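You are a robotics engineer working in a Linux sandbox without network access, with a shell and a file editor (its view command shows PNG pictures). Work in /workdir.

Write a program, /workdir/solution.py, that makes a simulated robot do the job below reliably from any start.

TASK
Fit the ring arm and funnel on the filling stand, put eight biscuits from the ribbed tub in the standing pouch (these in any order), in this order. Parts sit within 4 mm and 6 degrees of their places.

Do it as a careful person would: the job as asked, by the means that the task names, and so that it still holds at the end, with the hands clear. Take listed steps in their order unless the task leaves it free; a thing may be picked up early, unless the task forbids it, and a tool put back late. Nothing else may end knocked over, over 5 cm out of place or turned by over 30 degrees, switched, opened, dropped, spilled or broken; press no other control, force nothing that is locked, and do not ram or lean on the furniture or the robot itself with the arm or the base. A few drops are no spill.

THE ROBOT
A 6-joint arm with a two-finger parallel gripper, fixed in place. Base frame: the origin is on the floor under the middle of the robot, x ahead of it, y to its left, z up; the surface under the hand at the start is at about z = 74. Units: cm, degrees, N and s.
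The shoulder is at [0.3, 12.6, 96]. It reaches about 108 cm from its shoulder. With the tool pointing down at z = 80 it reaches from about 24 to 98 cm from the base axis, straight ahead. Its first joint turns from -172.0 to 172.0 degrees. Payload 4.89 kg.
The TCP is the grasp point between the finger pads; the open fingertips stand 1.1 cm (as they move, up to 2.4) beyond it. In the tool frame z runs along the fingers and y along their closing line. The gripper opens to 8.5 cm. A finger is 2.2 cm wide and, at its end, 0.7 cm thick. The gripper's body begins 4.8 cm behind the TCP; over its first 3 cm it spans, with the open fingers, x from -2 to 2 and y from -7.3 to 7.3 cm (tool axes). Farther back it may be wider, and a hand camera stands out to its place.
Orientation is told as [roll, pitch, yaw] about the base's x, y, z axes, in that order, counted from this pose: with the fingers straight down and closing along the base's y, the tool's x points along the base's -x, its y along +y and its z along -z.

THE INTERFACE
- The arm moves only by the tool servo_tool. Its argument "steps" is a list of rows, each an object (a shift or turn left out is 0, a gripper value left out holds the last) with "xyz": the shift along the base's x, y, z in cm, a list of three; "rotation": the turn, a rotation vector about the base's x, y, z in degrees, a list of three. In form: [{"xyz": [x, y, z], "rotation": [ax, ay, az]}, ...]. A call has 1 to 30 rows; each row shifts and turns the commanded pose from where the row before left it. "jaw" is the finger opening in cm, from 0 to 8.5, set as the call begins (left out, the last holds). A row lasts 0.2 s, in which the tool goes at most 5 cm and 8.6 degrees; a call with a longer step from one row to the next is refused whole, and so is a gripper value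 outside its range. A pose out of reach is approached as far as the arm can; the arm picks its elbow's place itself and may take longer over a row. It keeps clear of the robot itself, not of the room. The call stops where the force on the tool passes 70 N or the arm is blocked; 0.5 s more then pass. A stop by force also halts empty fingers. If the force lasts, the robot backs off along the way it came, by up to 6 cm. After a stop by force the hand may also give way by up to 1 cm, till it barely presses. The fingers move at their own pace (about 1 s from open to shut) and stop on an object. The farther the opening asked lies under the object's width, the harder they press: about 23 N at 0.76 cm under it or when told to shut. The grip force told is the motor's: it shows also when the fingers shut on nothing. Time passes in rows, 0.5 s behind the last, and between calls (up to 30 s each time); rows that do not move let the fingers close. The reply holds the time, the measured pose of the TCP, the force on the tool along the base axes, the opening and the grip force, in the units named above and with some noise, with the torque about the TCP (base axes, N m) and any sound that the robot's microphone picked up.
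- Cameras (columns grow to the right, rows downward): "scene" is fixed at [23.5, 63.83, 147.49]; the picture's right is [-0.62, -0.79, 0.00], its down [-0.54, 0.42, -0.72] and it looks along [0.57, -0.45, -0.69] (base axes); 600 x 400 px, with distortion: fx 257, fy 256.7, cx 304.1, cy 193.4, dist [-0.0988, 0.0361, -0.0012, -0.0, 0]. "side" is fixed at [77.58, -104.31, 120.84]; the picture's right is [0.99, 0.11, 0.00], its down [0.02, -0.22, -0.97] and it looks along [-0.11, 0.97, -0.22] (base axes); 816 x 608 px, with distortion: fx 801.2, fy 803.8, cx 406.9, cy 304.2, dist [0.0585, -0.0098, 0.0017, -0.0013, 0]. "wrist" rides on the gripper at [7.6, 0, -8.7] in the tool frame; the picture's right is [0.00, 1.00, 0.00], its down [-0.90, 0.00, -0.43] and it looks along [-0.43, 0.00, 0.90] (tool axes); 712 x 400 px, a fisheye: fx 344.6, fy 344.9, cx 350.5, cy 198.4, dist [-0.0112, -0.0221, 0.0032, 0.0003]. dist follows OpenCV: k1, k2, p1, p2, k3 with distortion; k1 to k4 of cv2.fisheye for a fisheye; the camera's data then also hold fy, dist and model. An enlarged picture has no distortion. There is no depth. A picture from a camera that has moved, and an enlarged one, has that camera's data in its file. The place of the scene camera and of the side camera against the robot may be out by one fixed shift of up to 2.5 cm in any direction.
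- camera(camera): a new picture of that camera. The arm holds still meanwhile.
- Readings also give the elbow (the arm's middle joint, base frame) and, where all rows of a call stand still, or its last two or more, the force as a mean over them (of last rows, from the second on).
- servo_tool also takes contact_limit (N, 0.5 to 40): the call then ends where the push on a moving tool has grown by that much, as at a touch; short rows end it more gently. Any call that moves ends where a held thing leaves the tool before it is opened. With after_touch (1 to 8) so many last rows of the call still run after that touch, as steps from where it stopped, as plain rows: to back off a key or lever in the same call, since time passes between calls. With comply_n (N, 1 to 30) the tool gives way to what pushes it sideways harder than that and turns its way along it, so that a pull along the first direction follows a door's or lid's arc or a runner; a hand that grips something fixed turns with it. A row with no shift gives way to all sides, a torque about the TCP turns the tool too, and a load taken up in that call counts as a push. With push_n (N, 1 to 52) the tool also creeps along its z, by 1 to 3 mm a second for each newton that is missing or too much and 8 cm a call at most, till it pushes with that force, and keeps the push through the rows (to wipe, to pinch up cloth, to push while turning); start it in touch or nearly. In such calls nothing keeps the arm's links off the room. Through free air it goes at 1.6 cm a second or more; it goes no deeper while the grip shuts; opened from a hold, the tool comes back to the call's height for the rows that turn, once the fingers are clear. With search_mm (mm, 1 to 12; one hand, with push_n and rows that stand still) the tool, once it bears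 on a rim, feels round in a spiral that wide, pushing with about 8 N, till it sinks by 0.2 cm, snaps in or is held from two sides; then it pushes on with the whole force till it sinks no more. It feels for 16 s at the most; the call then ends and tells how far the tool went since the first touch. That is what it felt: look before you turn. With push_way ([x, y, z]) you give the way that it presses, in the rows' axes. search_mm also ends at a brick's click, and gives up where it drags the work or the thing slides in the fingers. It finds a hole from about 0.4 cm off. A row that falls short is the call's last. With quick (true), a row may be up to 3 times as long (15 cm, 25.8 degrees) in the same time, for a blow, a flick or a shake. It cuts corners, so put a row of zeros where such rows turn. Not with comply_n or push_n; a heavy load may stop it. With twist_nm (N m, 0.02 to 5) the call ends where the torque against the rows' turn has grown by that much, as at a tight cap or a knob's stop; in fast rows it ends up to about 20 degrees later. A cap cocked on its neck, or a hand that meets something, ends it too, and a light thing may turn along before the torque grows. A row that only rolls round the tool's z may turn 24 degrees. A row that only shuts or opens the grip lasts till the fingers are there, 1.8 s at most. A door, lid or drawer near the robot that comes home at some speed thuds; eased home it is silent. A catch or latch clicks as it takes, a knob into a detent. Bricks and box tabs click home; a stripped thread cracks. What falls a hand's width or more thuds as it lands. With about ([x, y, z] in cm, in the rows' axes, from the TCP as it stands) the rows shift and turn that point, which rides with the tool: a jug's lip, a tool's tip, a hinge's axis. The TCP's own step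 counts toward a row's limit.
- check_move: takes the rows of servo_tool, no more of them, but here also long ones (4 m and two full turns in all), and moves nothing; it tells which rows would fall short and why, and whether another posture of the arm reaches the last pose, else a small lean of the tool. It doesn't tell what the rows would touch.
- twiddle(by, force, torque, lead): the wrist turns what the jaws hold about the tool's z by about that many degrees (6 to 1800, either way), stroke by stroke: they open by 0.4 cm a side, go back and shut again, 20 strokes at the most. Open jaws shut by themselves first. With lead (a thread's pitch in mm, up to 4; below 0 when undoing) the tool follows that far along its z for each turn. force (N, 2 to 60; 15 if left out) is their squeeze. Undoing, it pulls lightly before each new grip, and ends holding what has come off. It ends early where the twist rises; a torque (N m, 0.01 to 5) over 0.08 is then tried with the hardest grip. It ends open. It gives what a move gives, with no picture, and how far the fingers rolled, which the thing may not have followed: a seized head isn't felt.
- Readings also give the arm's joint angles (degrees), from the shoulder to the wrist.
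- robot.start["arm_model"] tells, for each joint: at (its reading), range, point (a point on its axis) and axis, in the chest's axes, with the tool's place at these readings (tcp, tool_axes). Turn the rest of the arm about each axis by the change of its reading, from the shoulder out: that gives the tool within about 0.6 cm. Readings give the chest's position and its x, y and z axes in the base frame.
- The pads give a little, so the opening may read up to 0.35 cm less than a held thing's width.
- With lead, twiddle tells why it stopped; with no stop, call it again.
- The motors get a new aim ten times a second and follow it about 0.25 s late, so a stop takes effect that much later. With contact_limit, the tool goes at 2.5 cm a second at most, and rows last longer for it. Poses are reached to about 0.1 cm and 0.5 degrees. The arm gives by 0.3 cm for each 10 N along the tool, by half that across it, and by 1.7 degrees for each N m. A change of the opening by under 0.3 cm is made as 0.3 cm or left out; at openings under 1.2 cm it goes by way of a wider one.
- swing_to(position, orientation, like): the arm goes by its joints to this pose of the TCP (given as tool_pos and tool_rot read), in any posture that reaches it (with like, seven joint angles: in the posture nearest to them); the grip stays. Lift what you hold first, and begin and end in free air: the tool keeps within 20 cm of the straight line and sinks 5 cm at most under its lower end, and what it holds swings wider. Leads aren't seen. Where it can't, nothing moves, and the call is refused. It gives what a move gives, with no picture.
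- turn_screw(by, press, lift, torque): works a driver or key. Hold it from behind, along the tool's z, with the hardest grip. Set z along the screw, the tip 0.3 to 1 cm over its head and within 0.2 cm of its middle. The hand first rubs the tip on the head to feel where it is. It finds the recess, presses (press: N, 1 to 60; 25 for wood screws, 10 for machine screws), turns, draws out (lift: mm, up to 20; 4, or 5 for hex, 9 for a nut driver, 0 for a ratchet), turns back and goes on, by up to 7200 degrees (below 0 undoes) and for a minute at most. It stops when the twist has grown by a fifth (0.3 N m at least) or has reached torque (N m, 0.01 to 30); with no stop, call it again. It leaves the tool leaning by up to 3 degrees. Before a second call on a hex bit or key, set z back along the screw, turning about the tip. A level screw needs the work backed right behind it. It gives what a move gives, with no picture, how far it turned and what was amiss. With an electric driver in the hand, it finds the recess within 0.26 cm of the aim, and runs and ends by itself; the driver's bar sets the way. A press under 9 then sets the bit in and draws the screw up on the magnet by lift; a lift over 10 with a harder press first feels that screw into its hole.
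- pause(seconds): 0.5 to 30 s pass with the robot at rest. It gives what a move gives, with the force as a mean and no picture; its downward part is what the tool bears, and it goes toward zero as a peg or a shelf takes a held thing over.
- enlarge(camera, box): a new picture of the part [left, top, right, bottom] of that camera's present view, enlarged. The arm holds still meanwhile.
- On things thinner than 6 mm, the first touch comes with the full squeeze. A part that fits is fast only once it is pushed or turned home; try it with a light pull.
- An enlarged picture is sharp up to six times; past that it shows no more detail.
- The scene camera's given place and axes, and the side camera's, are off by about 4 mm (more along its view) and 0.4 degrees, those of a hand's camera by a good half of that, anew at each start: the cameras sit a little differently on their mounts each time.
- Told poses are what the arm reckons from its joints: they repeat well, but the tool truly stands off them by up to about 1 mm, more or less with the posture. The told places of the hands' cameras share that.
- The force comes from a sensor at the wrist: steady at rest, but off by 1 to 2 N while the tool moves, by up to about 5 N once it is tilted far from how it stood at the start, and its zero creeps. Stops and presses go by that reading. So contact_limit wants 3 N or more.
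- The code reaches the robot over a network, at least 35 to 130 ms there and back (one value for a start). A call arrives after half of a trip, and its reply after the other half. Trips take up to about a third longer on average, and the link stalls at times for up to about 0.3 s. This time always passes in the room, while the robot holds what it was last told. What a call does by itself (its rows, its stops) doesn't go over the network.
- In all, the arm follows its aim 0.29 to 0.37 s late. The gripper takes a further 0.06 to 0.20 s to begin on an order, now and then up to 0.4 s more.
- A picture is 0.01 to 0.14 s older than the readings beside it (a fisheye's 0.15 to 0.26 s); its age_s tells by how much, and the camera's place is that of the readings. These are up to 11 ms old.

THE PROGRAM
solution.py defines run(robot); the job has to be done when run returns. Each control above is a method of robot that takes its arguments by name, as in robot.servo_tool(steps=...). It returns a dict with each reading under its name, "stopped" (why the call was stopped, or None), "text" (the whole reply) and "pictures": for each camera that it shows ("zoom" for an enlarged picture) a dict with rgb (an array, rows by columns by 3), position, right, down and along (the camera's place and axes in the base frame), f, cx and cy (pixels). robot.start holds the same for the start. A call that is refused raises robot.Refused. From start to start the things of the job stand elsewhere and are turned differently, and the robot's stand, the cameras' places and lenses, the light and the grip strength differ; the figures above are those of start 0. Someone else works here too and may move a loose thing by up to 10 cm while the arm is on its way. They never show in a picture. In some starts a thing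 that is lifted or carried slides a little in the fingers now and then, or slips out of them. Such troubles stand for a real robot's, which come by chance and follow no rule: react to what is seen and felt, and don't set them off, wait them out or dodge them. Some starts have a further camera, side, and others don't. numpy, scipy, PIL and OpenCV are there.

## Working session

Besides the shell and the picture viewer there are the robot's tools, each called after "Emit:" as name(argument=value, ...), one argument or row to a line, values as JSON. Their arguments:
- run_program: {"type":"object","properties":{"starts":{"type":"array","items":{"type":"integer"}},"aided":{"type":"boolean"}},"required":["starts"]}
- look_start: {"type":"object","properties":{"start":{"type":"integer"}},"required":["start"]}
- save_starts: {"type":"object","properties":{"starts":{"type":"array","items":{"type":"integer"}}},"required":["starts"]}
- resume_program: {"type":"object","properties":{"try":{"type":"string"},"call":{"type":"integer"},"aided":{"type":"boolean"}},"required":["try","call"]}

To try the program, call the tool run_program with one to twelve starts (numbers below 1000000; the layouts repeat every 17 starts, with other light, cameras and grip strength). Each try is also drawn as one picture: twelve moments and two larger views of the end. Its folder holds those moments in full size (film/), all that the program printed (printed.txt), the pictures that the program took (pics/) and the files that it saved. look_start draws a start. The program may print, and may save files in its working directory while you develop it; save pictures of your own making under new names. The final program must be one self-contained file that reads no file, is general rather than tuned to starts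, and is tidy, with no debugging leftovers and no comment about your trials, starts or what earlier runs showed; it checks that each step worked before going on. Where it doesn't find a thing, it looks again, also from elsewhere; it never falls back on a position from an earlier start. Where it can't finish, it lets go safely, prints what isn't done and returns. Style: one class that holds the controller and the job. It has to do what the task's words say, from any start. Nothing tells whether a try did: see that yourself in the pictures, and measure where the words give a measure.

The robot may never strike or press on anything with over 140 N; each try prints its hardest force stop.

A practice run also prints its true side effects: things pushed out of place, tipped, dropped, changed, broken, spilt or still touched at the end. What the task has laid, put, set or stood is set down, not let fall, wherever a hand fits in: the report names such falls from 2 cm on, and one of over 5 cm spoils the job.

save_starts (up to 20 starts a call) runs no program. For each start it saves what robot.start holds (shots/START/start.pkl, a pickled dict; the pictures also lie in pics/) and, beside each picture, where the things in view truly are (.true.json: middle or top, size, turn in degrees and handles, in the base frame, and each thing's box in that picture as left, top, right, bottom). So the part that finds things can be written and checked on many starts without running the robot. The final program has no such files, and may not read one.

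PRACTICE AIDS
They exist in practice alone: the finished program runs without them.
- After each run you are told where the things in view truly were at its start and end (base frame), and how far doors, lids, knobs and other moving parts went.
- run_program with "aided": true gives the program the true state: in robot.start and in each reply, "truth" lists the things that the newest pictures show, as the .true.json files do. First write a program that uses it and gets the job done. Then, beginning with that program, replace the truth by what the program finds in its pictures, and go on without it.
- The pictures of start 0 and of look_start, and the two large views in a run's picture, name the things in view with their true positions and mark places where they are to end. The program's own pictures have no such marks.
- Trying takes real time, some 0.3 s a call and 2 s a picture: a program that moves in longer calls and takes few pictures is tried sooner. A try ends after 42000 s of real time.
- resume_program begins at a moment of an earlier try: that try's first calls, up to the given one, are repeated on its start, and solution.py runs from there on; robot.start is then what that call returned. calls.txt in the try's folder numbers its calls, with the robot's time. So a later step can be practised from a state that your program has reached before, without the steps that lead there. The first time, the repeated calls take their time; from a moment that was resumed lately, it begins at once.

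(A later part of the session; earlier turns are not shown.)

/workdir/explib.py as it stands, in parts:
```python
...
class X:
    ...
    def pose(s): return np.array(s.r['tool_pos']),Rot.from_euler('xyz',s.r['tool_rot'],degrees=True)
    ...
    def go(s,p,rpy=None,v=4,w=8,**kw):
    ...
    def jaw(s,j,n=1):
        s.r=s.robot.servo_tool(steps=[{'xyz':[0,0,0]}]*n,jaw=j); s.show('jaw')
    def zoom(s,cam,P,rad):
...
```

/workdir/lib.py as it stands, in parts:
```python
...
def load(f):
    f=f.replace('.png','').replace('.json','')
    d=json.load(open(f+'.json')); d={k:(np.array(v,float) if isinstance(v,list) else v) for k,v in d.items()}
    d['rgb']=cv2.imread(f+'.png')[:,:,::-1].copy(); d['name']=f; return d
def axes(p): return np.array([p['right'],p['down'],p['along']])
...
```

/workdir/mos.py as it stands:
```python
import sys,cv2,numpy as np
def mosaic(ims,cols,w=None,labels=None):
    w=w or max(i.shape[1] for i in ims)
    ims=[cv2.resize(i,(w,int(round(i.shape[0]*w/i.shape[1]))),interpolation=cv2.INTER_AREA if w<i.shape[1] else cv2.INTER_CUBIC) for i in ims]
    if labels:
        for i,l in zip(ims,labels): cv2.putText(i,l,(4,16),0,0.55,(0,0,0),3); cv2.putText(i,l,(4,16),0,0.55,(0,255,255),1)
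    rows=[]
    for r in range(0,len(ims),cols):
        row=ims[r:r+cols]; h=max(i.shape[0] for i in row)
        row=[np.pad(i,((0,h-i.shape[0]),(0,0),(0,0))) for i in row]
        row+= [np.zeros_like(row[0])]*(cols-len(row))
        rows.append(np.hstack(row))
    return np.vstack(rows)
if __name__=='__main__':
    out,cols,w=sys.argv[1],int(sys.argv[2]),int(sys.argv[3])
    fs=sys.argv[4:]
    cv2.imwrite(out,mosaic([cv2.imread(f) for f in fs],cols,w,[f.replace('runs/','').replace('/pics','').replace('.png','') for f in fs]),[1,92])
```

Emit:
resume_program(
  try="004_start4",
  call=55,
  aided=true,
)

```text
start 4: the program ran to its end; ended at 229 s after 88 calls; force stops 0; side effects: fill biscuit was dropped, not set down; fill biscuit was dropped, not set down; fill biscuit was dropped, not set down; fill biscuit was dropped, not set down; fill biscuit was dropped, not set down; fill biscuit was dropped, not set down; picture: runs/006_start4/film.png
truly, at the start (base frame, cm): ring arm middle [47.7, 16.5, 76.0], turned 146.0 degrees; wide funnel middle [68.0, 34.4, 78.3], turned 128.0 degrees; biscuit middle [88.0, -8.9, 76.3], turned -31.0 degrees; standing pouch middle [67.9, 5.7, 82.0]; biscuit middle [90.2, -5.5, 76.3], turned -31.0 degrees; biscuit middle [82.5, -5.5, 76.4], turned -31.0 degrees; biscuit middle [83.9, -1.6, 76.3], turned -42.0 degrees; biscuit middle [85.2, -11.9, 76.3], turned -42.0 degrees; biscuit middle [80.2, -8.7, 76.3], turned -31.0 degrees; biscuit middle [86.8, 1.3, 76.4], turned -31.0 degrees; biscuit middle [91.7, -1.8, 76.3], turned -42.0 degrees
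truly, at the end (base frame, cm): ring arm middle [69.7, 7.4, 95.2], turned -45.0 degrees; wide funnel middle [68.0, 5.7, 95.2], turned 123.0 degrees; biscuit middle [69.8, 3.7, 75.1], turned -46.0 degrees; standing pouch middle [67.9, 5.6, 82.0]; biscuit middle [65.8, 7.4, 75.2], turned -100.0 degrees; biscuit middle [67.6, 7.2, 75.5], turned -77.0 degrees; biscuit middle [70.1, 3.7, 75.8], turned -83.0 degrees; biscuit middle [68.0, 4.3, 76.1], turned -18.0 degrees; biscuit middle [66.1, 5.9, 76.5], turned -42.0 degrees; biscuit middle [68.3, 6.9, 76.6], turned -29.0 degrees; biscuit middle [70.7, 3.5, 78.5], turned -85.0 degrees; ring rest middle [44.3, 16.9, 75.0], turned -42.0 degrees
')]
go 119.3 [68.02, 5.6, 93.6] [0.1, 0.4, -45.2] F [-0.9, -0.7, 0.8] [0.04, -0.02, 0.02] w 0.53 29.1 stopped in row 16: the force on the tool changed by as much as was asked; the commanded pose now lies on the row's line, as far along as the tool got []
jaw 120.4 [68.02, 5.6, 93.61] [0.2, 0.3, -45.2] F [-0.7, -0.2, 0.7] [0.03, -0.05, 0.01] w 1.39 0.0 None [('heard', 'thud')]
go 140.3 [68.0, 5.61, 93.55] [0.1, -0.2, -45.4] F [-0.7, -1.3, 1.0] [0.12, -0.06, 0.01] w 0.53 29.4 stopped in row 16: the force on the tool changed by as much as was asked; the commanded pose now lies on the row's line, as far along as the tool got []
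jaw 141.4 [67.99, 5.61, 93.59] [-0.1, 0.0, -45.4] F [-0.9, -0.7, 0.7] [0.08, -0.06, 0.01] w 1.33 0.1 None [('heard', 'thud')]
go 160.8 [67.99, 5.57, 93.5] [0.2, -0.1, -44.8] F [-0.5, -1.5, 0.1] [0.15, 0.01, 0.04] w 0.53 29.4 stopped in row 17: the force on the tool changed by as much as was asked; the commanded pose now lies on the row's line, as far along as the tool got []
jaw 161.9 [67.97, 5.55, 93.54] [0.0, 0.1, -44.8] F [-1.4, -1.4, 0.7] [0.12, -0.07, 0.03] w 1.28 0.2 None [('heard', 'thud')]
go 181.2 [67.99, 5.6, 93.51] [0.3, 0.3, -44.7] F [-1.4, -1.8, 1.2] [0.14, -0.07, 0.01] w 0.48 28.8 stopped in row 17: the force on the tool changed by as much as was asked; the commanded pose now lies on the row's line, as far along as the tool got []
jaw 182.5 [67.99, 5.58, 93.56] [0.2, 0.1, -44.8] F [-0.8, -1.1, 2.3] [0.18, -0.08, 0.02] w 1.39 0.0 None [('heard', 'thud')]
go 201.9 [67.97, 5.58, 93.52] [0.1, -0.2, -44.7] F [-0.9, -1.5, 0.9] [0.12, -0.05, 0.0] w 0.56 30.1 stopped in row 16: the force on the tool changed by as much as was asked; the commanded pose now lies on the row's line, as far along as the tool got []
jaw 203.1 [67.97, 5.57, 93.56] [-0.1, 0.1, -44.7] F [-0.5, -1.0, 1.1] [0.12, -0.04, 0.01] w 1.33 0.1 None [('heard', 'thud')]
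go 223.2 [67.95, 5.56, 93.5] [0.1, -0.3, -45.0] F [0.0, -0.7, 0.7] [0.1, 0.01, 0.0] w 0.48 28.9 stopped in row 17: the force on the tool changed by as much as was asked; the commanded pose now lies on the row's line, as far along as the tool got []
jaw 224.3 [67.94, 5.55, 93.53] [0.2, -0.3, -45.0] F [0.0, -0.4, 1.1] [0.08, 0.01, 0.02] w 1.39 0.3 None [('heard', 'thud')]
  T [([69.8, 3.7, 75.1], 3), ([67.9, 5.6, 82.0], None), ([65.8, 7.4, 75.2], 171), ([67.6, 7.2, 75.5], 173), ([70.1, 3.7, 75.8], 168), ([68.0, 4.3, 76.1], 174), ([66.1, 5.9, 76.5], 166), ([68.3, 6.9, 76.6], 21), ([70.7, 3.5, 78.5], 75)]
```

```bash
cd /workdir; sed -i 's/for i,b in enumerate((\[85.2,-11.9\],.*$/for i,b in enumerate(([85.2,-11.9],)):/' solution.py; P=runs/006_start4/pics; ls $P/*.png | tail -4;  python3 mos.py v/a.jpg 3 600 $(ls $P/*zoom.png | tail -3)
```

```text
runs/006_start4/pics/069_side.png
runs/006_start4/pics/074_zoom.png
runs/006_start4/pics/172_zoom.png
runs/006_start4/pics/174_zoom.png
```

Emit:
resume_program(
  try="004_start4",
  call=55,
  aided=true,
)

```text
start 4: the program ran to its end; ended at 84 s after 11 calls; force stops 0; side effects: fill biscuit was dropped, not set down; biscuit was let fall 16 cm into its place; picture: runs/007_start4/film.png
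truly, at the start (base frame, cm): ring arm middle [47.7, 16.5, 76.0], turned 146.0 degrees; wide funnel middle [68.0, 34.4, 78.3], turned 128.0 degrees; biscuit middle [88.0, -8.9, 76.3], turned -31.0 degrees; standing pouch middle [67.9, 5.7, 82.0]; biscuit middle [90.2, -5.5, 76.3], turned -31.0 degrees; biscuit middle [82.5, -5.5, 76.4], turned -31.0 degrees; biscuit middle [83.9, -1.6, 76.3], turned -42.0 degrees; biscuit middle [85.2, -11.9, 76.3], turned -42.0 degrees; biscuit middle [80.2, -8.7, 76.3], turned -31.0 degrees; biscuit middle [86.8, 1.3, 76.4], turned -31.0 degrees; biscuit middle [91.7, -1.8, 76.3], turned -42.0 degrees
truly, at the end (base frame, cm): ring arm middle [69.7, 7.5, 95.2], turned -45.0 degrees; wide funnel middle [68.0, 5.7, 95.2], turned 126.0 degrees; biscuit middle [69.8, 3.9, 75.1], turned -40.0 degrees; standing pouch middle [67.9, 5.6, 82.0]; biscuit middle [90.2, -5.5, 76.3], turned -31.0 degrees; biscuit middle [82.5, -5.5, 76.4], turned -31.0 degrees; biscuit middle [83.9, -1.6, 76.3], turned -42.0 degrees; biscuit middle [80.2, -8.7, 76.3], turned -31.0 degrees; biscuit middle [86.8, 1.3, 76.4], turned -31.0 degrees; biscuit middle [91.7, -1.8, 76.3], turned -42.0 degrees; biscuit middle [88.0, -8.9, 76.3], turned -31.0 degrees; ring rest middle [44.3, 16.9, 75.0], turned -42.0 degrees
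go 76.7 [67.96, 5.59, 93.56] [0.4, 0.2, -45.0] F [-0.5, -1.2, 0.6] [0.17, -0.05, 0.03] w 0.56 29.6 stopped in row 16: the force on the tool changed by as much as was asked; the commanded pose now lies on the row's line, as far along as the tool got []
  T [([68.0, 5.7, 95.2], 1), ([68.0, 5.7, 90.8], 95)]
jaw 78.5 [67.96, 5.59, 93.6] [0.2, 0.4, -44.9] F [-0.8, -1.1, 1.0] [0.16, -0.08, 0.02] w 1.36 0.2 None [('heard', 'thud')]
  T [([69.8, 3.9, 75.1], 3), ([67.9, 5.6, 82.0], None)]
```

View /workdir/v/a.jpg

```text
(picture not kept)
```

```bash
cd /workdir; cat >> lib.py <<'EOF'
def projd(p,P):
    q=(np.asarray(P,float)-p['position'])@axes(p).T
    k=p.get('dist'); z=np.maximum(q[...,2],1e-6)
    if p.get('model')=='fisheye':
        r=np.hypot(q[...,0],q[...,1])+1e-9; t=np.arctan2(r,q[...,2]); s=t*(1+k[0]*t**2+k[1]*t**4+k[2]*t**6+k[3]*t**8)/r; x,y=q[...,0]*s,q[...,1]*s
    else:
        x,y=q[...,0]/z,q[...,1]/z
        if k is not None:
            r2=x*x+y*y; g=1+k[0]*r2+k[1]*r2**2+k[4]*r2**3
            x,y=x*g+2*k[2]*x*y+k[3]*(r2+2*x*x),y*g+k[2]*(r2+2*y*y)+2*k[3]*x*y
    return np.stack([x*p['f']+p['cx'],y*p.get('fy',p['f'])+p['cy']],-1)
def truth(s):
    T={}
    for c in ('scene','wrist','side'):
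        try:
            for t in json.load(open(f'shots/{s%17}/pics/000_{c}.true.json'))['things']: T[(t['name'],tuple(t['centre']))]=t
        except FileNotFoundError: pass
    return list(T.values())
EOF
cat > m4.py <<'EOF'
from lib import *
ims=[]
A=np.array([.7071,.7071,0]);B=np.array([-.7071,.7071,0])
for s in range(17):
    p=load(f'shots/{s}/pics/000_side'); c=np.array([t for t in truth(s) if t['name']=='standing pouch'][0]['centre']); c[2]=74
    gb,ga=np.meshgrid(np.arange(55,-45,-.25),np.arange(50,-30,-.25))
    u=projd(p,c+ga[...,None]*A+gb[...,None]*B).astype(np.float32)
    im=cv2.remap(p['rgb'],u[...,0],u[...,1],cv2.INTER_LINEAR)[:,:,::-1].copy()
    for i in range(20,400,40):
        for j in range(0,320,40): cv2.circle(im,(i,j),1 if (i,j)!=(220,200) else 3,(0,255,0),-1)
    ims.append(im); print(s,'robot at a,b',round(-c@A),round(-c@B),end='; ')
cv2.imwrite('v/a.jpg',mosaic(ims[:15],5,380,[str(i) for i in range(17)]))
EOF
python3 m4.py
cat explib.py > solution.py; cat >> solution.py <<'EOF'
def run(robot):
    x=X(robot); x.cams=robot.start['pictures']
    A=np.array([.7071,.7071,0]);B=np.array([-.7071,.7071,0]);Z=np.array([0,0,1.])
    C=np.array([67.88,5.66,0]); show=x.show; quiet=lambda t='':None
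    def tr(tag):
        x.zoom('side',C+[0,0,88],12)
        for t in x.truth:
            if t['name']=='standing pouch':
                f=lambda p:[round(float(v),2) for v in ((p-C)@A,(p-C)@B,p[2])]
                print(tag,'tcp',f(x.pose()[0]),'w',x.r['grip_width'],x.r['finger_force'],x.r['contact_force'],'pouch',f(np.array(t['centre'])),bool(x.r['stopped']))
    x.show=quiet
    x.go(C+Z*108,(0,0,-45),jaw=0); x.go(C+Z*95); x.go(C+Z*91.7,v=1)
    x.go(C+Z*91.7-A*3.0,v=.3); tr('probe -a')
    x.go(C+Z*91.7,v=.5); tr('back')
    x.go(C+Z*91.7+B*4.6,v=.3); tr('probe +b')
    x.go(C+Z*91.7,v=.5); tr('back')
    x.go(C+Z*89.2,(0,0,-45),v=.5)
    x.jaw(6); tr('open6'); x.jaw(7); tr('open7'); x.jaw(8); tr('open8'); x.jaw(8.5); tr('open8.5')
    x.go(C+Z*91.2,v=.5); tr('lift'); print(robot.pause(seconds=2)['mean force']);x.go(C+Z*89.2,v=.5); x.jaw(.6); print(robot.pause(seconds=2)['mean force']); tr('shut')
    x.go(C+Z*82,(0,0,-45),v=.3,contact_limit=3); tr('deep')
    x.go(C+Z*105)
EOF
```

```text
0 robot at a,b -57 39; 1 robot at a,b -67 39; 2 robot at a,b -57 34; 3 robot at a,b -57 44; 4 robot at a,b -52 44; 5 robot at a,b -57 34; 6 robot at a,b -52 34; 7 robot at a,b -52 34; 8 robot at a,b -67 44; 9 robot at a,b -62 34; 10 robot at a,b -62 39; 11 robot at a,b -67 34; 12 robot at a,b -62 39; 13 robot at a,b -62 39; 14 robot at a,b -62 34; 15 robot at a,b -57 29; 16 robot at a,b -57 34; 
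```

View /workdir/v/a.jpg

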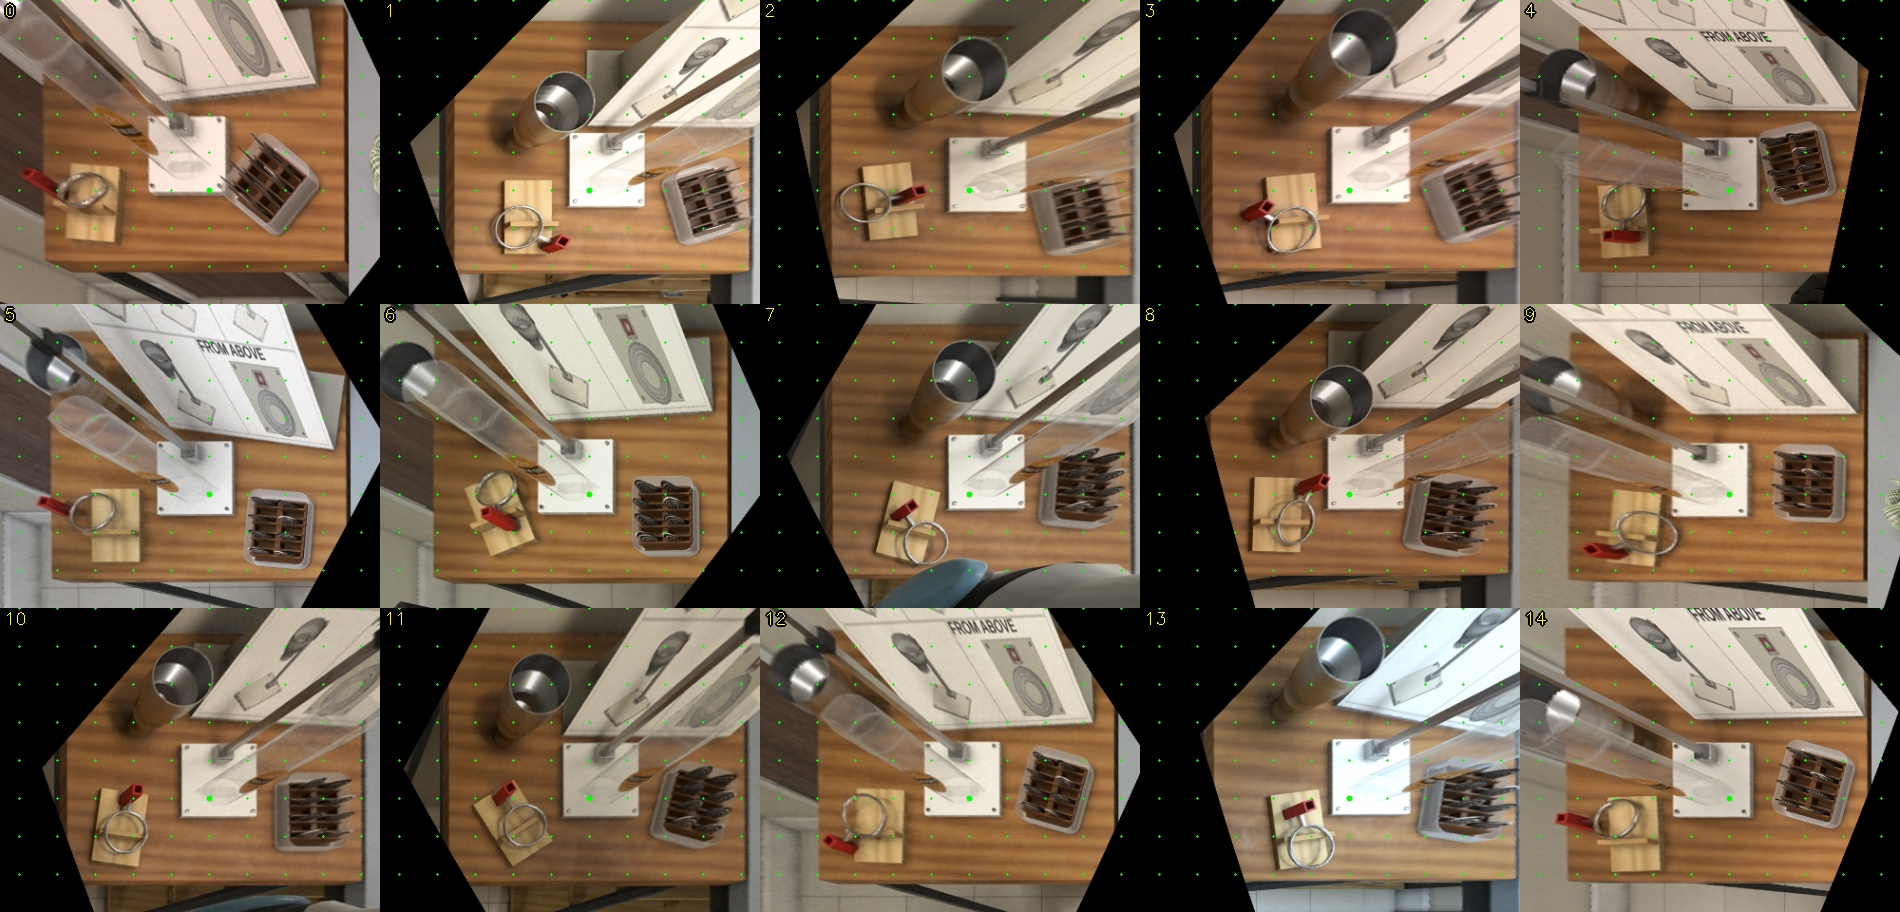

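Emit:
run_program(
  starts=[4],
  aided=true,
)

```text
start 4: the program ran to its end; ended at 43 s after 30 calls; force stops 0; side effects: none; picture: runs/008_start4/film.png
truly, at the start (base frame, cm): ring arm middle [47.7, 16.5, 76.0], turned 146.0 degrees; wide funnel middle [68.0, 34.4, 78.3], turned 128.0 degrees; biscuit middle [88.0, -8.9, 76.3], turned -31.0 degrees; standing pouch middle [67.9, 5.7, 82.0]; biscuit middle [90.2, -5.5, 76.3], turned -31.0 degrees; biscuit middle [82.5, -5.5, 76.4], turned -31.0 degrees; biscuit middle [83.9, -1.6, 76.3], turned -42.0 degrees; biscuit middle [85.2, -11.9, 76.3], turned -42.0 degrees; biscuit middle [80.2, -8.7, 76.3], turned -31.0 degrees; biscuit middle [86.8, 1.3, 76.4], turned -31.0 degrees; biscuit middle [91.7, -1.8, 76.3], turned -42.0 degrees
truly, at the end (base frame, cm): ring arm middle [47.7, 16.5, 76.0], turned 146.0 degrees; wide funnel middle [68.0, 34.4, 78.3], turned 128.0 degrees; biscuit middle [88.0, -8.9, 76.3], turned -31.0 degrees; standing pouch middle [68.6, 5.8, 81.5]; biscuit middle [90.2, -5.5, 76.3], turned -31.0 degrees; biscuit middle [82.5, -5.5, 76.4], turned -31.0 degrees; biscuit middle [83.9, -1.6, 76.3], turned -42.0 degrees; biscuit middle [85.2, -11.9, 76.3], turned -42.0 degrees; biscuit middle [80.2, -8.7, 76.3], turned -31.0 degrees; biscuit middle [86.8, 1.3, 76.4], turned -31.0 degrees; biscuit middle [91.7, -1.8, 76.3], turned -42.0 degrees; ribbed tub middle [86.3, -5.2, 75.1], turned -32.0 degrees; leaflet middle [98.3, 16.4, 87.3], turned -46.0 degrees; ring rest middle [44.3, 16.9, 75.0], turned -42.0 degrees
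probe -a tcp [-3.06, 0.02, 91.64] w 0.0 25.5 [0.1, 0.1, 0.2] pouch [-0.03, -0.06, 82.1] False
back tcp [0.1, 0.03, 91.74] w 0.0 25.2 [0.1, -0.5, 0.1] pouch [-0.03, -0.06, 82.0] False
probe +b tcp [-0.13, 4.57, 91.71] w 0.0 25.3 [0.4, -0.4, -0.1] pouch [-0.1, 0.58, 82.1] False
back tcp [0.0, 0.13, 91.69] w 0.0 26.1 [0.5, -0.6, -0.2] pouch [-0.03, 0.51, 82.0] False
open6 tcp [0.0, -0.06, 89.19] w 6.0 0.0 [0.4, -0.3, 0.4] pouch [-0.03, 0.51, 82.1] False
open7 tcp [0.0, -0.06, 89.19] w 7.0 0.1 [0.6, -0.2, 0.3] pouch [-0.03, 0.51, 82.1] False
open8 tcp [0.0, -0.06, 89.19] w 8.01 0.2 [0.6, -0.2, 0.5] pouch [0.04, 0.44, 82.1] False
open8.5 tcp [0.0, -0.06, 89.19] w 8.48 0.1 [0.6, -0.4, 0.3] pouch [0.04, 0.3, 82.1] False
lift tcp [0.08, 0.05, 91.18] w 8.52 0.1 [0.1, -0.3, -0.7] pouch [0.11, 0.08, 82.4] False
[0.09, -0.48, -0.59]
[0.34, -0.32, 0.2]
shut tcp [-0.05, -0.02, 89.21] w 0.65 0.0 [0.2, -0.3, 0.1] pouch [-0.1, 0.01, 82.1] False
deep tcp [-0.08, 0.01, 83.06] w 0.65 0.1 [0.2, -0.5, 0.1] pouch [0.04, -0.27, 81.2] True
```

```bash
cd /workdir; P=runs/008_start4/pics; F=($(ls $P/*zoom.png)); ls runs/008_start4/film | tr '\n' ' '; python3 - <<'EOF'
from lib import *
import glob
F=sorted(glob.glob('runs/008_start4/pics/*zoom.png'))
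ims=[cv2.imread(F[i])[:,200:620] for i in (0,2,7,8,9,10)]
cv2.imwrite('v/a.jpg',mosaic(ims[:1]+ims[2:4]+ims[5:],4,480,['probe -a','open 8.5','lift','deep']))
EOF
```

```text
00_0s.png 01_6s.png 02_6s.png 03_11s.png 04_17s.png 05_22s.png 06_22s.png 07_29s.png 08_36s.png 09_41s.png 10_41s.png 11_43s.png 
```

View /workdir/v/a.jpg

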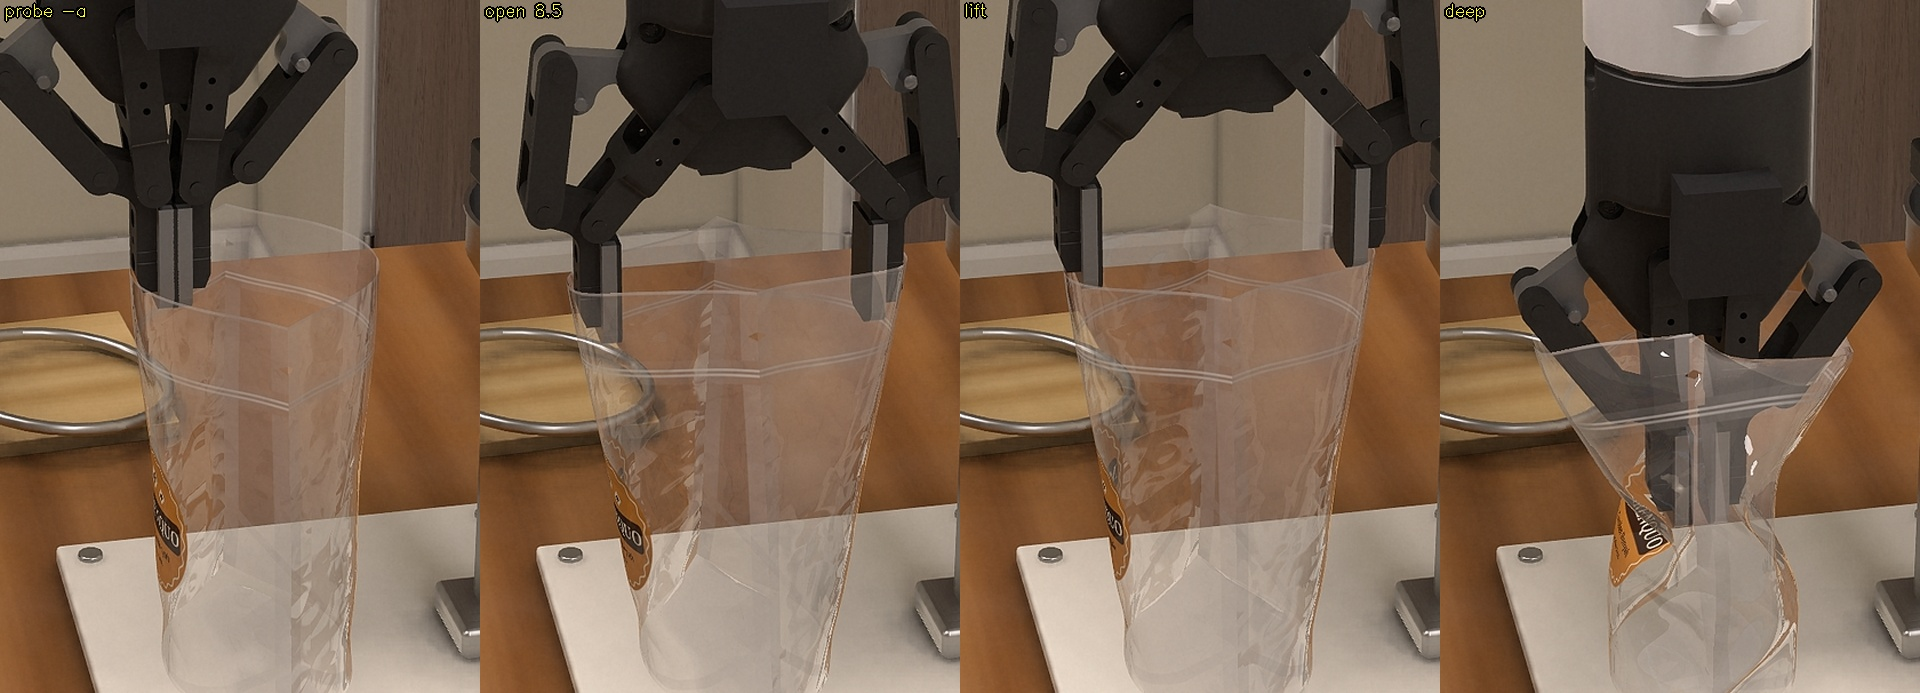

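```bash
cd /workdir; cat >> explib.py <<'EOF'
A=np.array([.7071,.7071,0]);B=np.array([-.7071,.7071,0]);Z=np.array([0,0,1.])
def report(x,C,tag,at=None,rad=12):
    x.zoom('side',C+[0,0,85] if at is None else at,rad)
    f=lambda p:[round(float(v),1) for v in ((np.array(p)-C)@A,(np.array(p)-C)@B,p[2])]
    s=''
    for t in x.truth:
        if t['name']=='standing pouch': pc=t['centre']; s=f"pouch {f(pc)} top {t['top_z']} {[f(c) for c in t['corners']]}"
    if s: s+=' bis '+str([f(t['centre'])+[t['tilt']] for t in x.truth if t['name']=='biscuit' and np.hypot(*(np.array(t['centre'])-pc)[:2])<7])
    print(tag,'tcp',f(x.pose()[0]),'w',x.r['grip_width'],x.r['finger_force'],x.r.get('mean force',x.r['contact_force']),bool(x.r['stopped']),x.r.get('heard',''),s)
EOF
cat explib.py > solution.py; cat >> solution.py <<'EOF'
def run(robot):
    x=X(robot); x.cams=robot.start['pictures']
    C=np.array([67.88,5.66,0]); x.show=lambda t='':None
    tr=lambda tag,**k:report(x,C,tag,**k)
    b=[85.2,-11.9]
    x.go([*b,106],(0,0,-32),jaw=2.2); x.go([*b,84],(0,0,-32)); x.go([*b,79.9],(0,0,-32),v=1,contact_limit=6)
    x.jaw(0); x.go([*b,85],(0,0,-32),v=1.5); x.go([*b,106],(0,0,-32))
    x.go(C+Z*108,(0,0,45)); x.go(C+Z*95,(0,0,45)); x.go(C+Z*88,(0,0,45),v=1)
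    for z in (86.5,85.5,84.5,83.5,82.5,81.5):
        x.go(C+Z*z,(0,0,45),v=.3,contact_limit=4); x.r=robot.pause(seconds=.5); tr('z')
        if x.r['mean force'][2]>4: break
    x.jaw(1.4); tr('open')
    x.go(C+Z*88,(0,0,45),v=.5); tr('up')
    x.go(C+Z*96,(0,0,45),v=1); tr('out')
    G=C-A*3.8
    x.go(G+Z*96,(0,0,45),jaw=2.5); x.go(G+Z*96,(0,0,-45)); x.go(G+Z*90.3,(0,0,-45),v=1); x.jaw(0); tr('pinch')
    x.go(G+Z*93,(0,0,-45),v=.5); x.r=robot.pause(seconds=1); tr('lift')
    x.go(G+Z*93-A*11,(0,0,-45),v=1); x.go(G+Z*89.5-A*11,(0,0,-45),v=.5); tr('down',at=C-A*8+Z*85); x.jaw(2.5); x.go(G+Z*100-A*11,(0,0,-45),v=1.5); tr('free',at=C-A*8+Z*85)
EOF
```

```text
(no output)
```

Emit:
run_program(
  starts=[4],
  aided=true,
)

```text
start 4: the program ran to its end; ended at 64 s after 47 calls; force stops 0; side effects: fill pouch was pushed out of place; picture: runs/009_start4/film.png
truly, at the start (base frame, cm): ring arm middle [47.7, 16.5, 76.0], turned 146.0 degrees; wide funnel middle [68.0, 34.4, 78.3], turned 128.0 degrees; biscuit middle [88.0, -8.9, 76.3], turned -31.0 degrees; standing pouch middle [67.9, 5.7, 82.0]; biscuit middle [90.2, -5.5, 76.3], turned -31.0 degrees; biscuit middle [82.5, -5.5, 76.4], turned -31.0 degrees; biscuit middle [83.9, -1.6, 76.3], turned -42.0 degrees; biscuit middle [85.2, -11.9, 76.3], turned -42.0 degrees; biscuit middle [80.2, -8.7, 76.3], turned -31.0 degrees; biscuit middle [86.8, 1.3, 76.4], turned -31.0 degrees; biscuit middle [91.7, -1.8, 76.3], turned -42.0 degrees
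truly, at the end (base frame, cm): ring arm middle [47.7, 16.5, 76.0], turned 146.0 degrees; wide funnel middle [68.0, 34.4, 78.3], turned 128.0 degrees; biscuit middle [57.2, -11.1, 74.3], turned -32.0 degrees; standing pouch middle [57.3, -8.9, 80.7]; biscuit middle [90.2, -5.5, 76.3], turned -31.0 degrees; biscuit middle [82.5, -5.5, 76.4], turned -31.0 degrees; biscuit middle [83.9, -1.6, 76.3], turned -42.0 degrees; biscuit middle [80.3, -8.7, 76.3], turned -31.0 degrees; biscuit middle [86.8, 1.3, 76.4], turned -31.0 degrees; biscuit middle [91.7, -1.8, 76.3], turned -42.0 degrees; biscuit middle [88.0, -8.9, 76.3], turned -31.0 degrees; ring rest middle [44.3, 16.9, 75.0], turned -42.0 degrees; ribbed tub middle [86.3, -5.2, 75.1], turned -32.0 degrees
0, 74.8]] bis [[-0.1, 0.2, 83.0, 100]]
z tcp [0.1, 0.0, 85.5] w 0.48 28.1 [0.59, -0.27, 0.07] False  pouch [0.0, 0.0, 82.1] top 90.5 [[-0.9, -5.4, 90.3], [1.2, -5.4, 90.3], [1.1, 5.3, 90.3], [-1.0, 5.3, 90.3]] bis [[0.1, 0.2, 82.0, 101]]
z tcp [-0.1, -0.0, 84.5] w 0.48 28.6 [0.45, -0.15, 1.81] False  pouch [-0.0, -0.1, 82.0] top 90.3 [[-1.2, 5.7, 90.1], [-1.2, -5.8, 90.0], [1.1, -5.7, 90.1], [1.1, 5.7, 90.1]] bis [[-0.1, 0.2, 81.0, 100]]
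z tcp [0.0, 0.0, 83.5] w 0.44 28.4 [0.34, -0.67, 1.28] False  pouch [0.0, 0.0, 81.7] top 89.6 [[-2.1, 4.9, 84.3], [-1.1, -5.8, 89.0], [3.2, -3.7, 85.6], [1.2, 5.7, 89.0]] bis [[0.0, 0.2, 80.0, 100]]
z tcp [0.0, -0.0, 82.5] w 0.44 28.4 [-0.09, -0.84, 1.28] False  pouch [0.0, 0.0, 81.3] top 88.8 [[-2.4, 4.9, 83.7], [-1.2, -5.7, 87.9], [2.0, -4.9, 82.9], [1.2, 5.8, 88.0]] bis [[0.0, 0.2, 79.0, 101]]
z tcp [-0.0, 0.0, 81.5] w 0.44 28.4 [0.14, -0.54, 1.44] False  pouch [0.0, 0.0, 80.9] top 87.7 [[-3.1, 3.7, 83.8], [-1.2, -5.6, 86.9], [1.7, -4.9, 81.6], [1.1, 5.9, 74.9]] bis [[-0.0, 0.2, 78.0, 101]]
open tcp [-0.0, 0.0, 81.5] w 1.33 0.1 [0.29, -0.26, 1.69] False  pouch [0.0, 0.0, 80.8] top 87.7 [[-1.2, 5.9, 87.0], [-1.2, -5.6, 87.0], [1.2, -5.6, 87.0], [1.2, 5.8, 87.0]] bis [[-0.1, -1.0, 75.2, 174]]
up tcp [-0.0, 0.0, 88.0] w 1.36 0.1 [0.3, -0.6, -0.4] False  pouch [-0.2, 0.1, 86.6] top 94.0 [[-2.6, 4.8, 88.7], [-1.3, -5.7, 80.1], [2.2, -4.8, 87.8], [1.2, 5.8, 93.4]] bis [[-0.7, -0.8, 80.3, 169]]
out tcp [0.0, 0.0, 96.0] w 1.36 0.0 [0.9, -0.3, -0.7] False  pouch [-0.2, 0.1, 94.6] top 102.1 [[-2.6, 4.8, 96.8], [-1.2, -5.8, 88.1], [2.2, -4.8, 95.8], [1.2, 5.7, 101.4]] bis [[-0.7, -0.8, 88.1, 176]]
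pinch tcp [-3.9, 0.0, 90.3] w 0.15 31.6 [0.24, -0.06, 0.11] False  pouch [-7.5, -1.6, 81.3] top 89.3 [[-13.4, -4.2, 88.0], [-9.5, -6.0, 85.0], [-1.6, 0.7, 75.2], [-6.5, 3.2, 88.7]] bis [[-9.3, -2.8, 74.7, 178]]
lift tcp [-3.8, -0.0, 93.0] w 0.15 32.0 [0.27, 0.03, -0.19] False  pouch [-6.4, -2.6, 83.7] top 91.9 [[-12.0, -7.1, 89.7], [-7.5, -7.5, 87.1], [-0.9, 1.5, 78.2], [-5.3, 2.5, 86.2]] bis [[-7.2, -4.0, 76.9, 174]]
down tcp [-14.8, -0.0, 89.5] w 0.15 32.1 [0.1, -0.3, 0.6] False  pouch [-17.8, -2.9, 80.7] top 88.6 [[-22.3, -6.8, 74.1], [-18.1, -7.7, 84.3], [-13.3, 1.0, 74.1], [-17.8, 2.3, 88.0]] bis [[-19.4, -4.3, 74.3, 176]]
free tcp [-14.9, 0.0, 100.1] w 2.57 0.1 [0.3, 0.1, -0.4] False  pouch [-17.8, -2.8, 80.7] top 88.6 [[-22.3, -6.8, 74.2], [-18.0, -7.6, 84.4], [-13.3, 1.1, 74.0], [-16.3, 2.6, 87.9]] bis [[-19.4, -4.3, 74.3, 176]]
```

```bash
cd /workdir; head -1 runs/009_start4/printed.txt; python3 - <<'EOF'
from lib import *
import glob
F=sorted(glob.glob('runs/009_start4/pics/*zoom.png'))
ims=[cv2.imread(F[i])[:,200:620] for i in (1,2,3,5,7,9,10,12)]
cv2.imwrite('v/a.jpg',mosaic(ims,4,400,['85.5','84.5','83.5','81.5','up','pinch','lift','free']))
EOF
```

```text
z tcp [-0.1, -0.0, 86.5] w 0.48 27.9 [0.1, -0.2, -0.08] False  pouch [0.0, 0.0, 82.0] top 90.3 [[-3.9, 0.0, 90.3], [-0.0, -6.0, 74.8], [3.9, 0.0, 90.3], [-0.0, 6.0, 74.8]] bis [[-0.1, 0.2, 83.0, 100]]
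```

View /workdir/v/a.jpg

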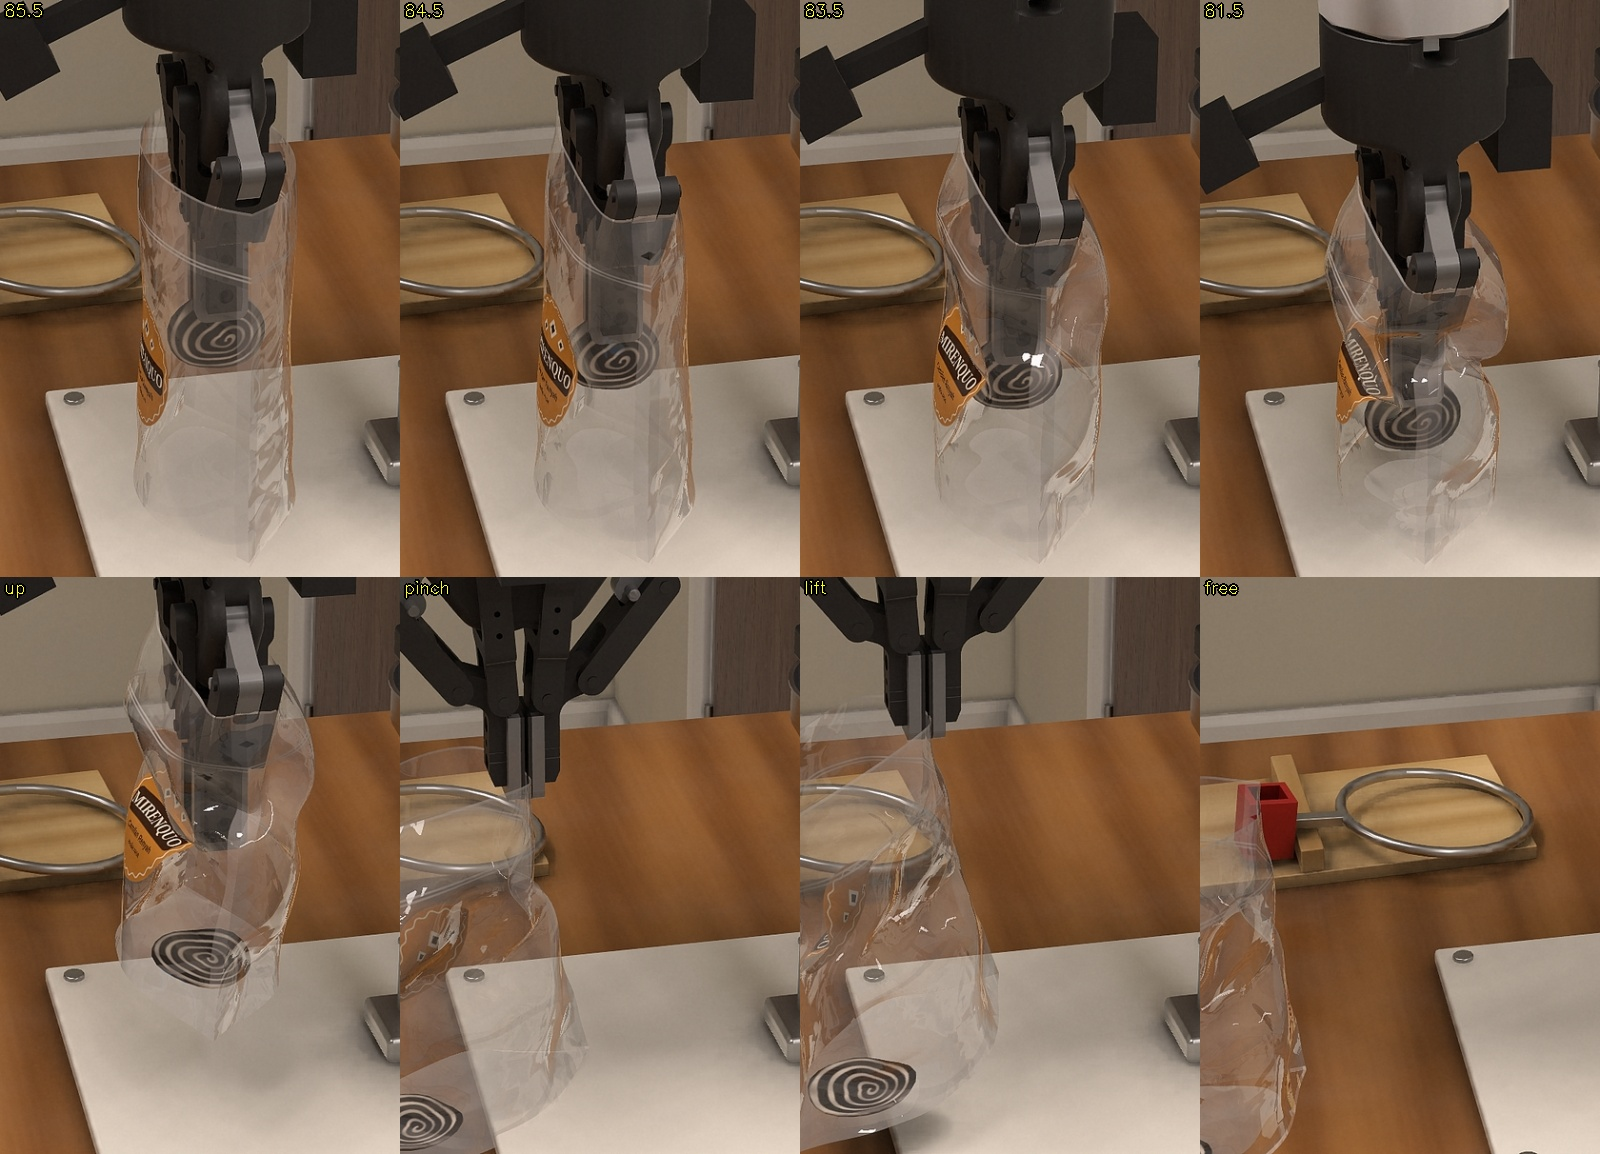

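```bash
cd /workdir; cat >> explib.py <<'EOF'
def path(x,poses,v=2,w=5,**kw):
    p0,R0=x.pose(); rows=[]
    for p,R in poses:
        d=p-p0; a=(R*R0.inv()).as_rotvec(degrees=True); n=int(max(np.linalg.norm(d)/v,np.linalg.norm(a)/w))+1
        rows+=[{'xyz':list(d/n),'rotation':list(a/n)}]*n; p0,R0=p,R
    while rows:
        x.r=x.robot.servo_tool(steps=rows[:30],**kw); rows=rows[30:]
        if x.r['stopped']: print(x.r['stopped']); break
def tiltpose(C,yaw,th,k=.82,d=4.5,r=3.2):
    Y=Rot.from_euler('z',yaw,degrees=True); P=Y*Rot.from_euler('y',-th,degrees=True); T=Y*Rot.from_euler('y',-th*k,degrees=True)
    return C+Y.apply([-r,0,0])+P.apply([r,0,15.5])+T.apply([0,0,-d]),T
EOF
cat explib.py > solution.py; cat >> solution.py <<'EOF'
def run(robot):
    x=X(robot); x.cams=robot.start['pictures']
    C=np.array([67.88,5.66,0]); x.show=lambda t='':None
    tr=lambda tag,**k:report(x,C,tag,at=C-A*8+Z*84,rad=13)
    yaw=45
    for i,b in enumerate(([85.2,-11.9],[88.0,-8.9],[83.9,-1.6])):
        x.go([*b,106],(0,0,-32),jaw=2.2); x.go([*b,84],(0,0,-32)); x.go([*b,79.7],(0,0,-32),v=1,contact_limit=6)
        x.jaw(0); x.go([*b,85],(0,0,-32),v=1.5); x.go([*b,106],(0,0,-32))
        x.go(C+Z*108,(0,0,yaw)); x.go(C+Z*96,(0,0,yaw)); x.go(C+Z*85.6,(0,0,yaw),v=1); yaw=15
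        x.go(C+Z*85.6,(0,0,yaw),w=3); tr('in')
        S=C+Z*74.8
        path(x,[tiltpose(S,yaw,t,d=4.7) for t in range(0,41,5)]); tr('40')
        path(x,[tiltpose(S,yaw,t,d=4.7) for t in range(45,81,5)]); tr('80'); print(x.r['joint angles'])
        x.jaw(1.4,3); tr('open')
        path(x,[tiltpose(S,yaw,t,d=4.7) for t in range(80,-1,-5)]); tr('0')
        x.go(C+Z*96,(0,0,yaw),v=1); tr('out'); x.go(C+Z*106)
EOF
```

```text
(no output)
```

Emit:
run_program(
  starts=[4],
  aided=true,
)

```text
start 4: the program ran to its end; ended at 104 s after 66 calls; force stops 0; side effects: fill pouch was pushed out of place; biscuit was let fall 3 cm into its place; picture: runs/010_start4/film.png
truly, at the start (base frame, cm): ring arm middle [47.7, 16.5, 76.0], turned 146.0 degrees; wide funnel middle [68.0, 34.4, 78.3], turned 128.0 degrees; biscuit middle [88.0, -8.9, 76.3], turned -31.0 degrees; standing pouch middle [67.9, 5.7, 82.0]; biscuit middle [90.2, -5.5, 76.3], turned -31.0 degrees; biscuit middle [82.5, -5.5, 76.4], turned -31.0 degrees; biscuit middle [83.9, -1.6, 76.3], turned -42.0 degrees; biscuit middle [85.2, -11.9, 76.3], turned -42.0 degrees; biscuit middle [80.2, -8.7, 76.3], turned -31.0 degrees; biscuit middle [86.8, 1.3, 76.4], turned -31.0 degrees; biscuit middle [91.7, -1.8, 76.3], turned -42.0 degrees
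truly, at the end (base frame, cm): ring arm middle [47.7, 16.5, 76.0], turned 146.0 degrees; wide funnel middle [68.0, 34.4, 78.3], turned 128.0 degrees; biscuit middle [70.1, 4.8, 75.2], turned -96.0 degrees; standing pouch middle [65.2, 2.8, 76.9]; biscuit middle [51.6, 4.6, 74.4], turned 27.0 degrees; biscuit middle [57.9, 3.1, 78.1], turned -28.0 degrees; biscuit middle [80.3, -8.7, 76.3], turned -31.0 degrees; biscuit middle [86.8, 1.3, 76.4], turned -31.0 degrees; biscuit middle [91.7, -1.8, 76.3], turned -42.0 degrees; biscuit middle [82.5, -5.4, 76.4], turned -31.0 degrees; biscuit middle [90.2, -5.5, 76.3], turned -31.0 degrees; ribbed tub middle [86.3, -5.2, 75.1], turned -32.0 degrees; leaflet middle [98.3, 16.4, 87.3], turned -46.0 degrees; ring rest middle [44.3, 16.9, 75.0], turned -42.0 degrees
 [0.8, -8.5, 78.0], [5.1, 2.7, 78.1], [-9.0, 8.6, 76.3]] bis [[1.0, -2.2, 75.2, 178], [0.0, 0.0, 82.3, 97]]
40 tcp [-7.1, 4.1, 84.8] w 0.48 29.4 [0.7, -1.1, 0.6] False  pouch [-3.8, -0.2, 77.3] top 81.2 [[-13.7, -3.2, 76.3], [0.8, -8.5, 78.0], [5.1, 2.7, 78.2], [-9.1, 8.6, 76.6]] bis [[1.0, -2.2, 75.2, 178], [-5.4, 3.2, 82.0, 97]]
80 tcp [-11.5, 6.6, 79.6] w 0.48 28.7 [1.5, -1.8, 1.9] False  pouch [-3.9, -0.1, 76.8] top 81.1 [[-13.7, -3.5, 75.6], [0.7, -8.3, 78.4], [5.1, 2.8, 78.0], [-8.9, 8.9, 75.1]] bis [[1.0, -2.2, 75.2, 177]]
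[-34.3, 57.6, 0.0, 147.9, 256.0, 48.3, -28.8]
open tcp [-11.5, 6.6, 79.6] w 1.39 0.1 [1.42, -1.87, 1.87] False  pouch [-3.8, -0.1, 77.0] top 81.2 [[-13.7, -3.3, 75.9], [0.7, -8.2, 78.5], [5.1, 2.8, 77.9], [-8.9, 8.9, 75.2]] bis [[1.0, -2.2, 75.2, 177]]
0 tcp [-11.5, 6.6, 79.6] w 1.39 0.1 [1.4, -2.1, 1.8] False  pouch [-3.8, -0.1, 77.0] top 81.2 [[-13.7, -3.3, 75.9], [0.7, -8.2, 78.5], [5.1, 2.8, 77.9], [-8.9, 8.9, 75.2]] bis [[1.0, -2.2, 75.2, 177]]
out tcp [0.0, 0.1, 96.0] w 1.39 0.0 [-0.1, -0.4, -0.4] False  pouch [-3.8, -0.2, 77.3] top 81.2 [[-13.7, -3.2, 76.1], [0.7, -8.5, 78.0], [5.1, 2.7, 78.2], [-9.1, 8.6, 76.4]] bis [[1.0, -2.2, 75.2, 178]]
in tcp [0.0, 0.1, 85.7] w 0.53 29.4 [0.5, -0.9, 0.0] False  pouch [-3.8, -0.2, 77.3] top 81.1 [[-13.7, -3.2, 76.2], [0.8, -8.4, 78.0], [5.1, 2.7, 78.1], [-9.1, 8.7, 76.3]] bis [[1.0, -2.2, 75.2, 178], [0.2, 0.2, 82.4, 99]]
40 tcp [-7.1, 4.0, 84.8] w 0.53 29.5 [1.1, -1.2, 1.1] False  pouch [-3.8, -0.2, 77.3] top 81.2 [[-13.7, -3.1, 76.1], [0.7, -8.5, 78.0], [5.1, 2.7, 78.2], [-9.1, 8.6, 76.3]] bis [[1.0, -2.2, 75.2, 178], [-5.4, 3.2, 82.0, 99]]
80 tcp [-11.5, 6.6, 79.6] w 0.53 29.5 [1.0, -1.8, 1.8] False  pouch [-3.9, -0.1, 76.9] top 81.2 [[-13.7, -3.5, 75.8], [0.7, -8.3, 78.4], [5.1, 2.8, 78.0], [-8.9, 8.9, 75.3]] bis [[1.0, -2.2, 75.2, 177]]
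[-34.4, 57.9, 0.0, 147.8, 256.4, 48.0, -28.7]
open tcp [-11.4, 6.6, 79.5] w 1.39 0.1 [1.11, -1.93, 1.39] False  pouch [-3.9, -0.1, 76.9] top 81.2 [[-13.7, -3.5, 75.8], [0.8, -8.3, 78.4], [5.1, 2.8, 77.9], [-8.9, 8.9, 75.2]] bis [[1.0, -2.2, 75.2, 177]]
0 tcp [-11.4, 6.6, 79.5] w 1.39 0.1 [1.3, -2.1, 1.5] False  pouch [-3.9, -0.1, 76.9] top 81.2 [[-13.7, -3.5, 75.8], [0.8, -8.3, 78.4], [5.1, 2.8, 77.9], [-8.9, 8.9, 75.2]] bis [[1.0, -2.2, 75.2, 177]]
out tcp [0.0, 0.1, 96.0] w 1.39 0.1 [0.4, -0.2, -0.5] False  pouch [-3.9, -0.1, 76.9] top 81.2 [[-13.7, -3.5, 75.8], [0.8, -8.3, 78.4], [5.1, 2.8, 77.9], [-8.9, 8.9, 75.2]] bis [[1.0, -2.2, 75.2, 177]]
```

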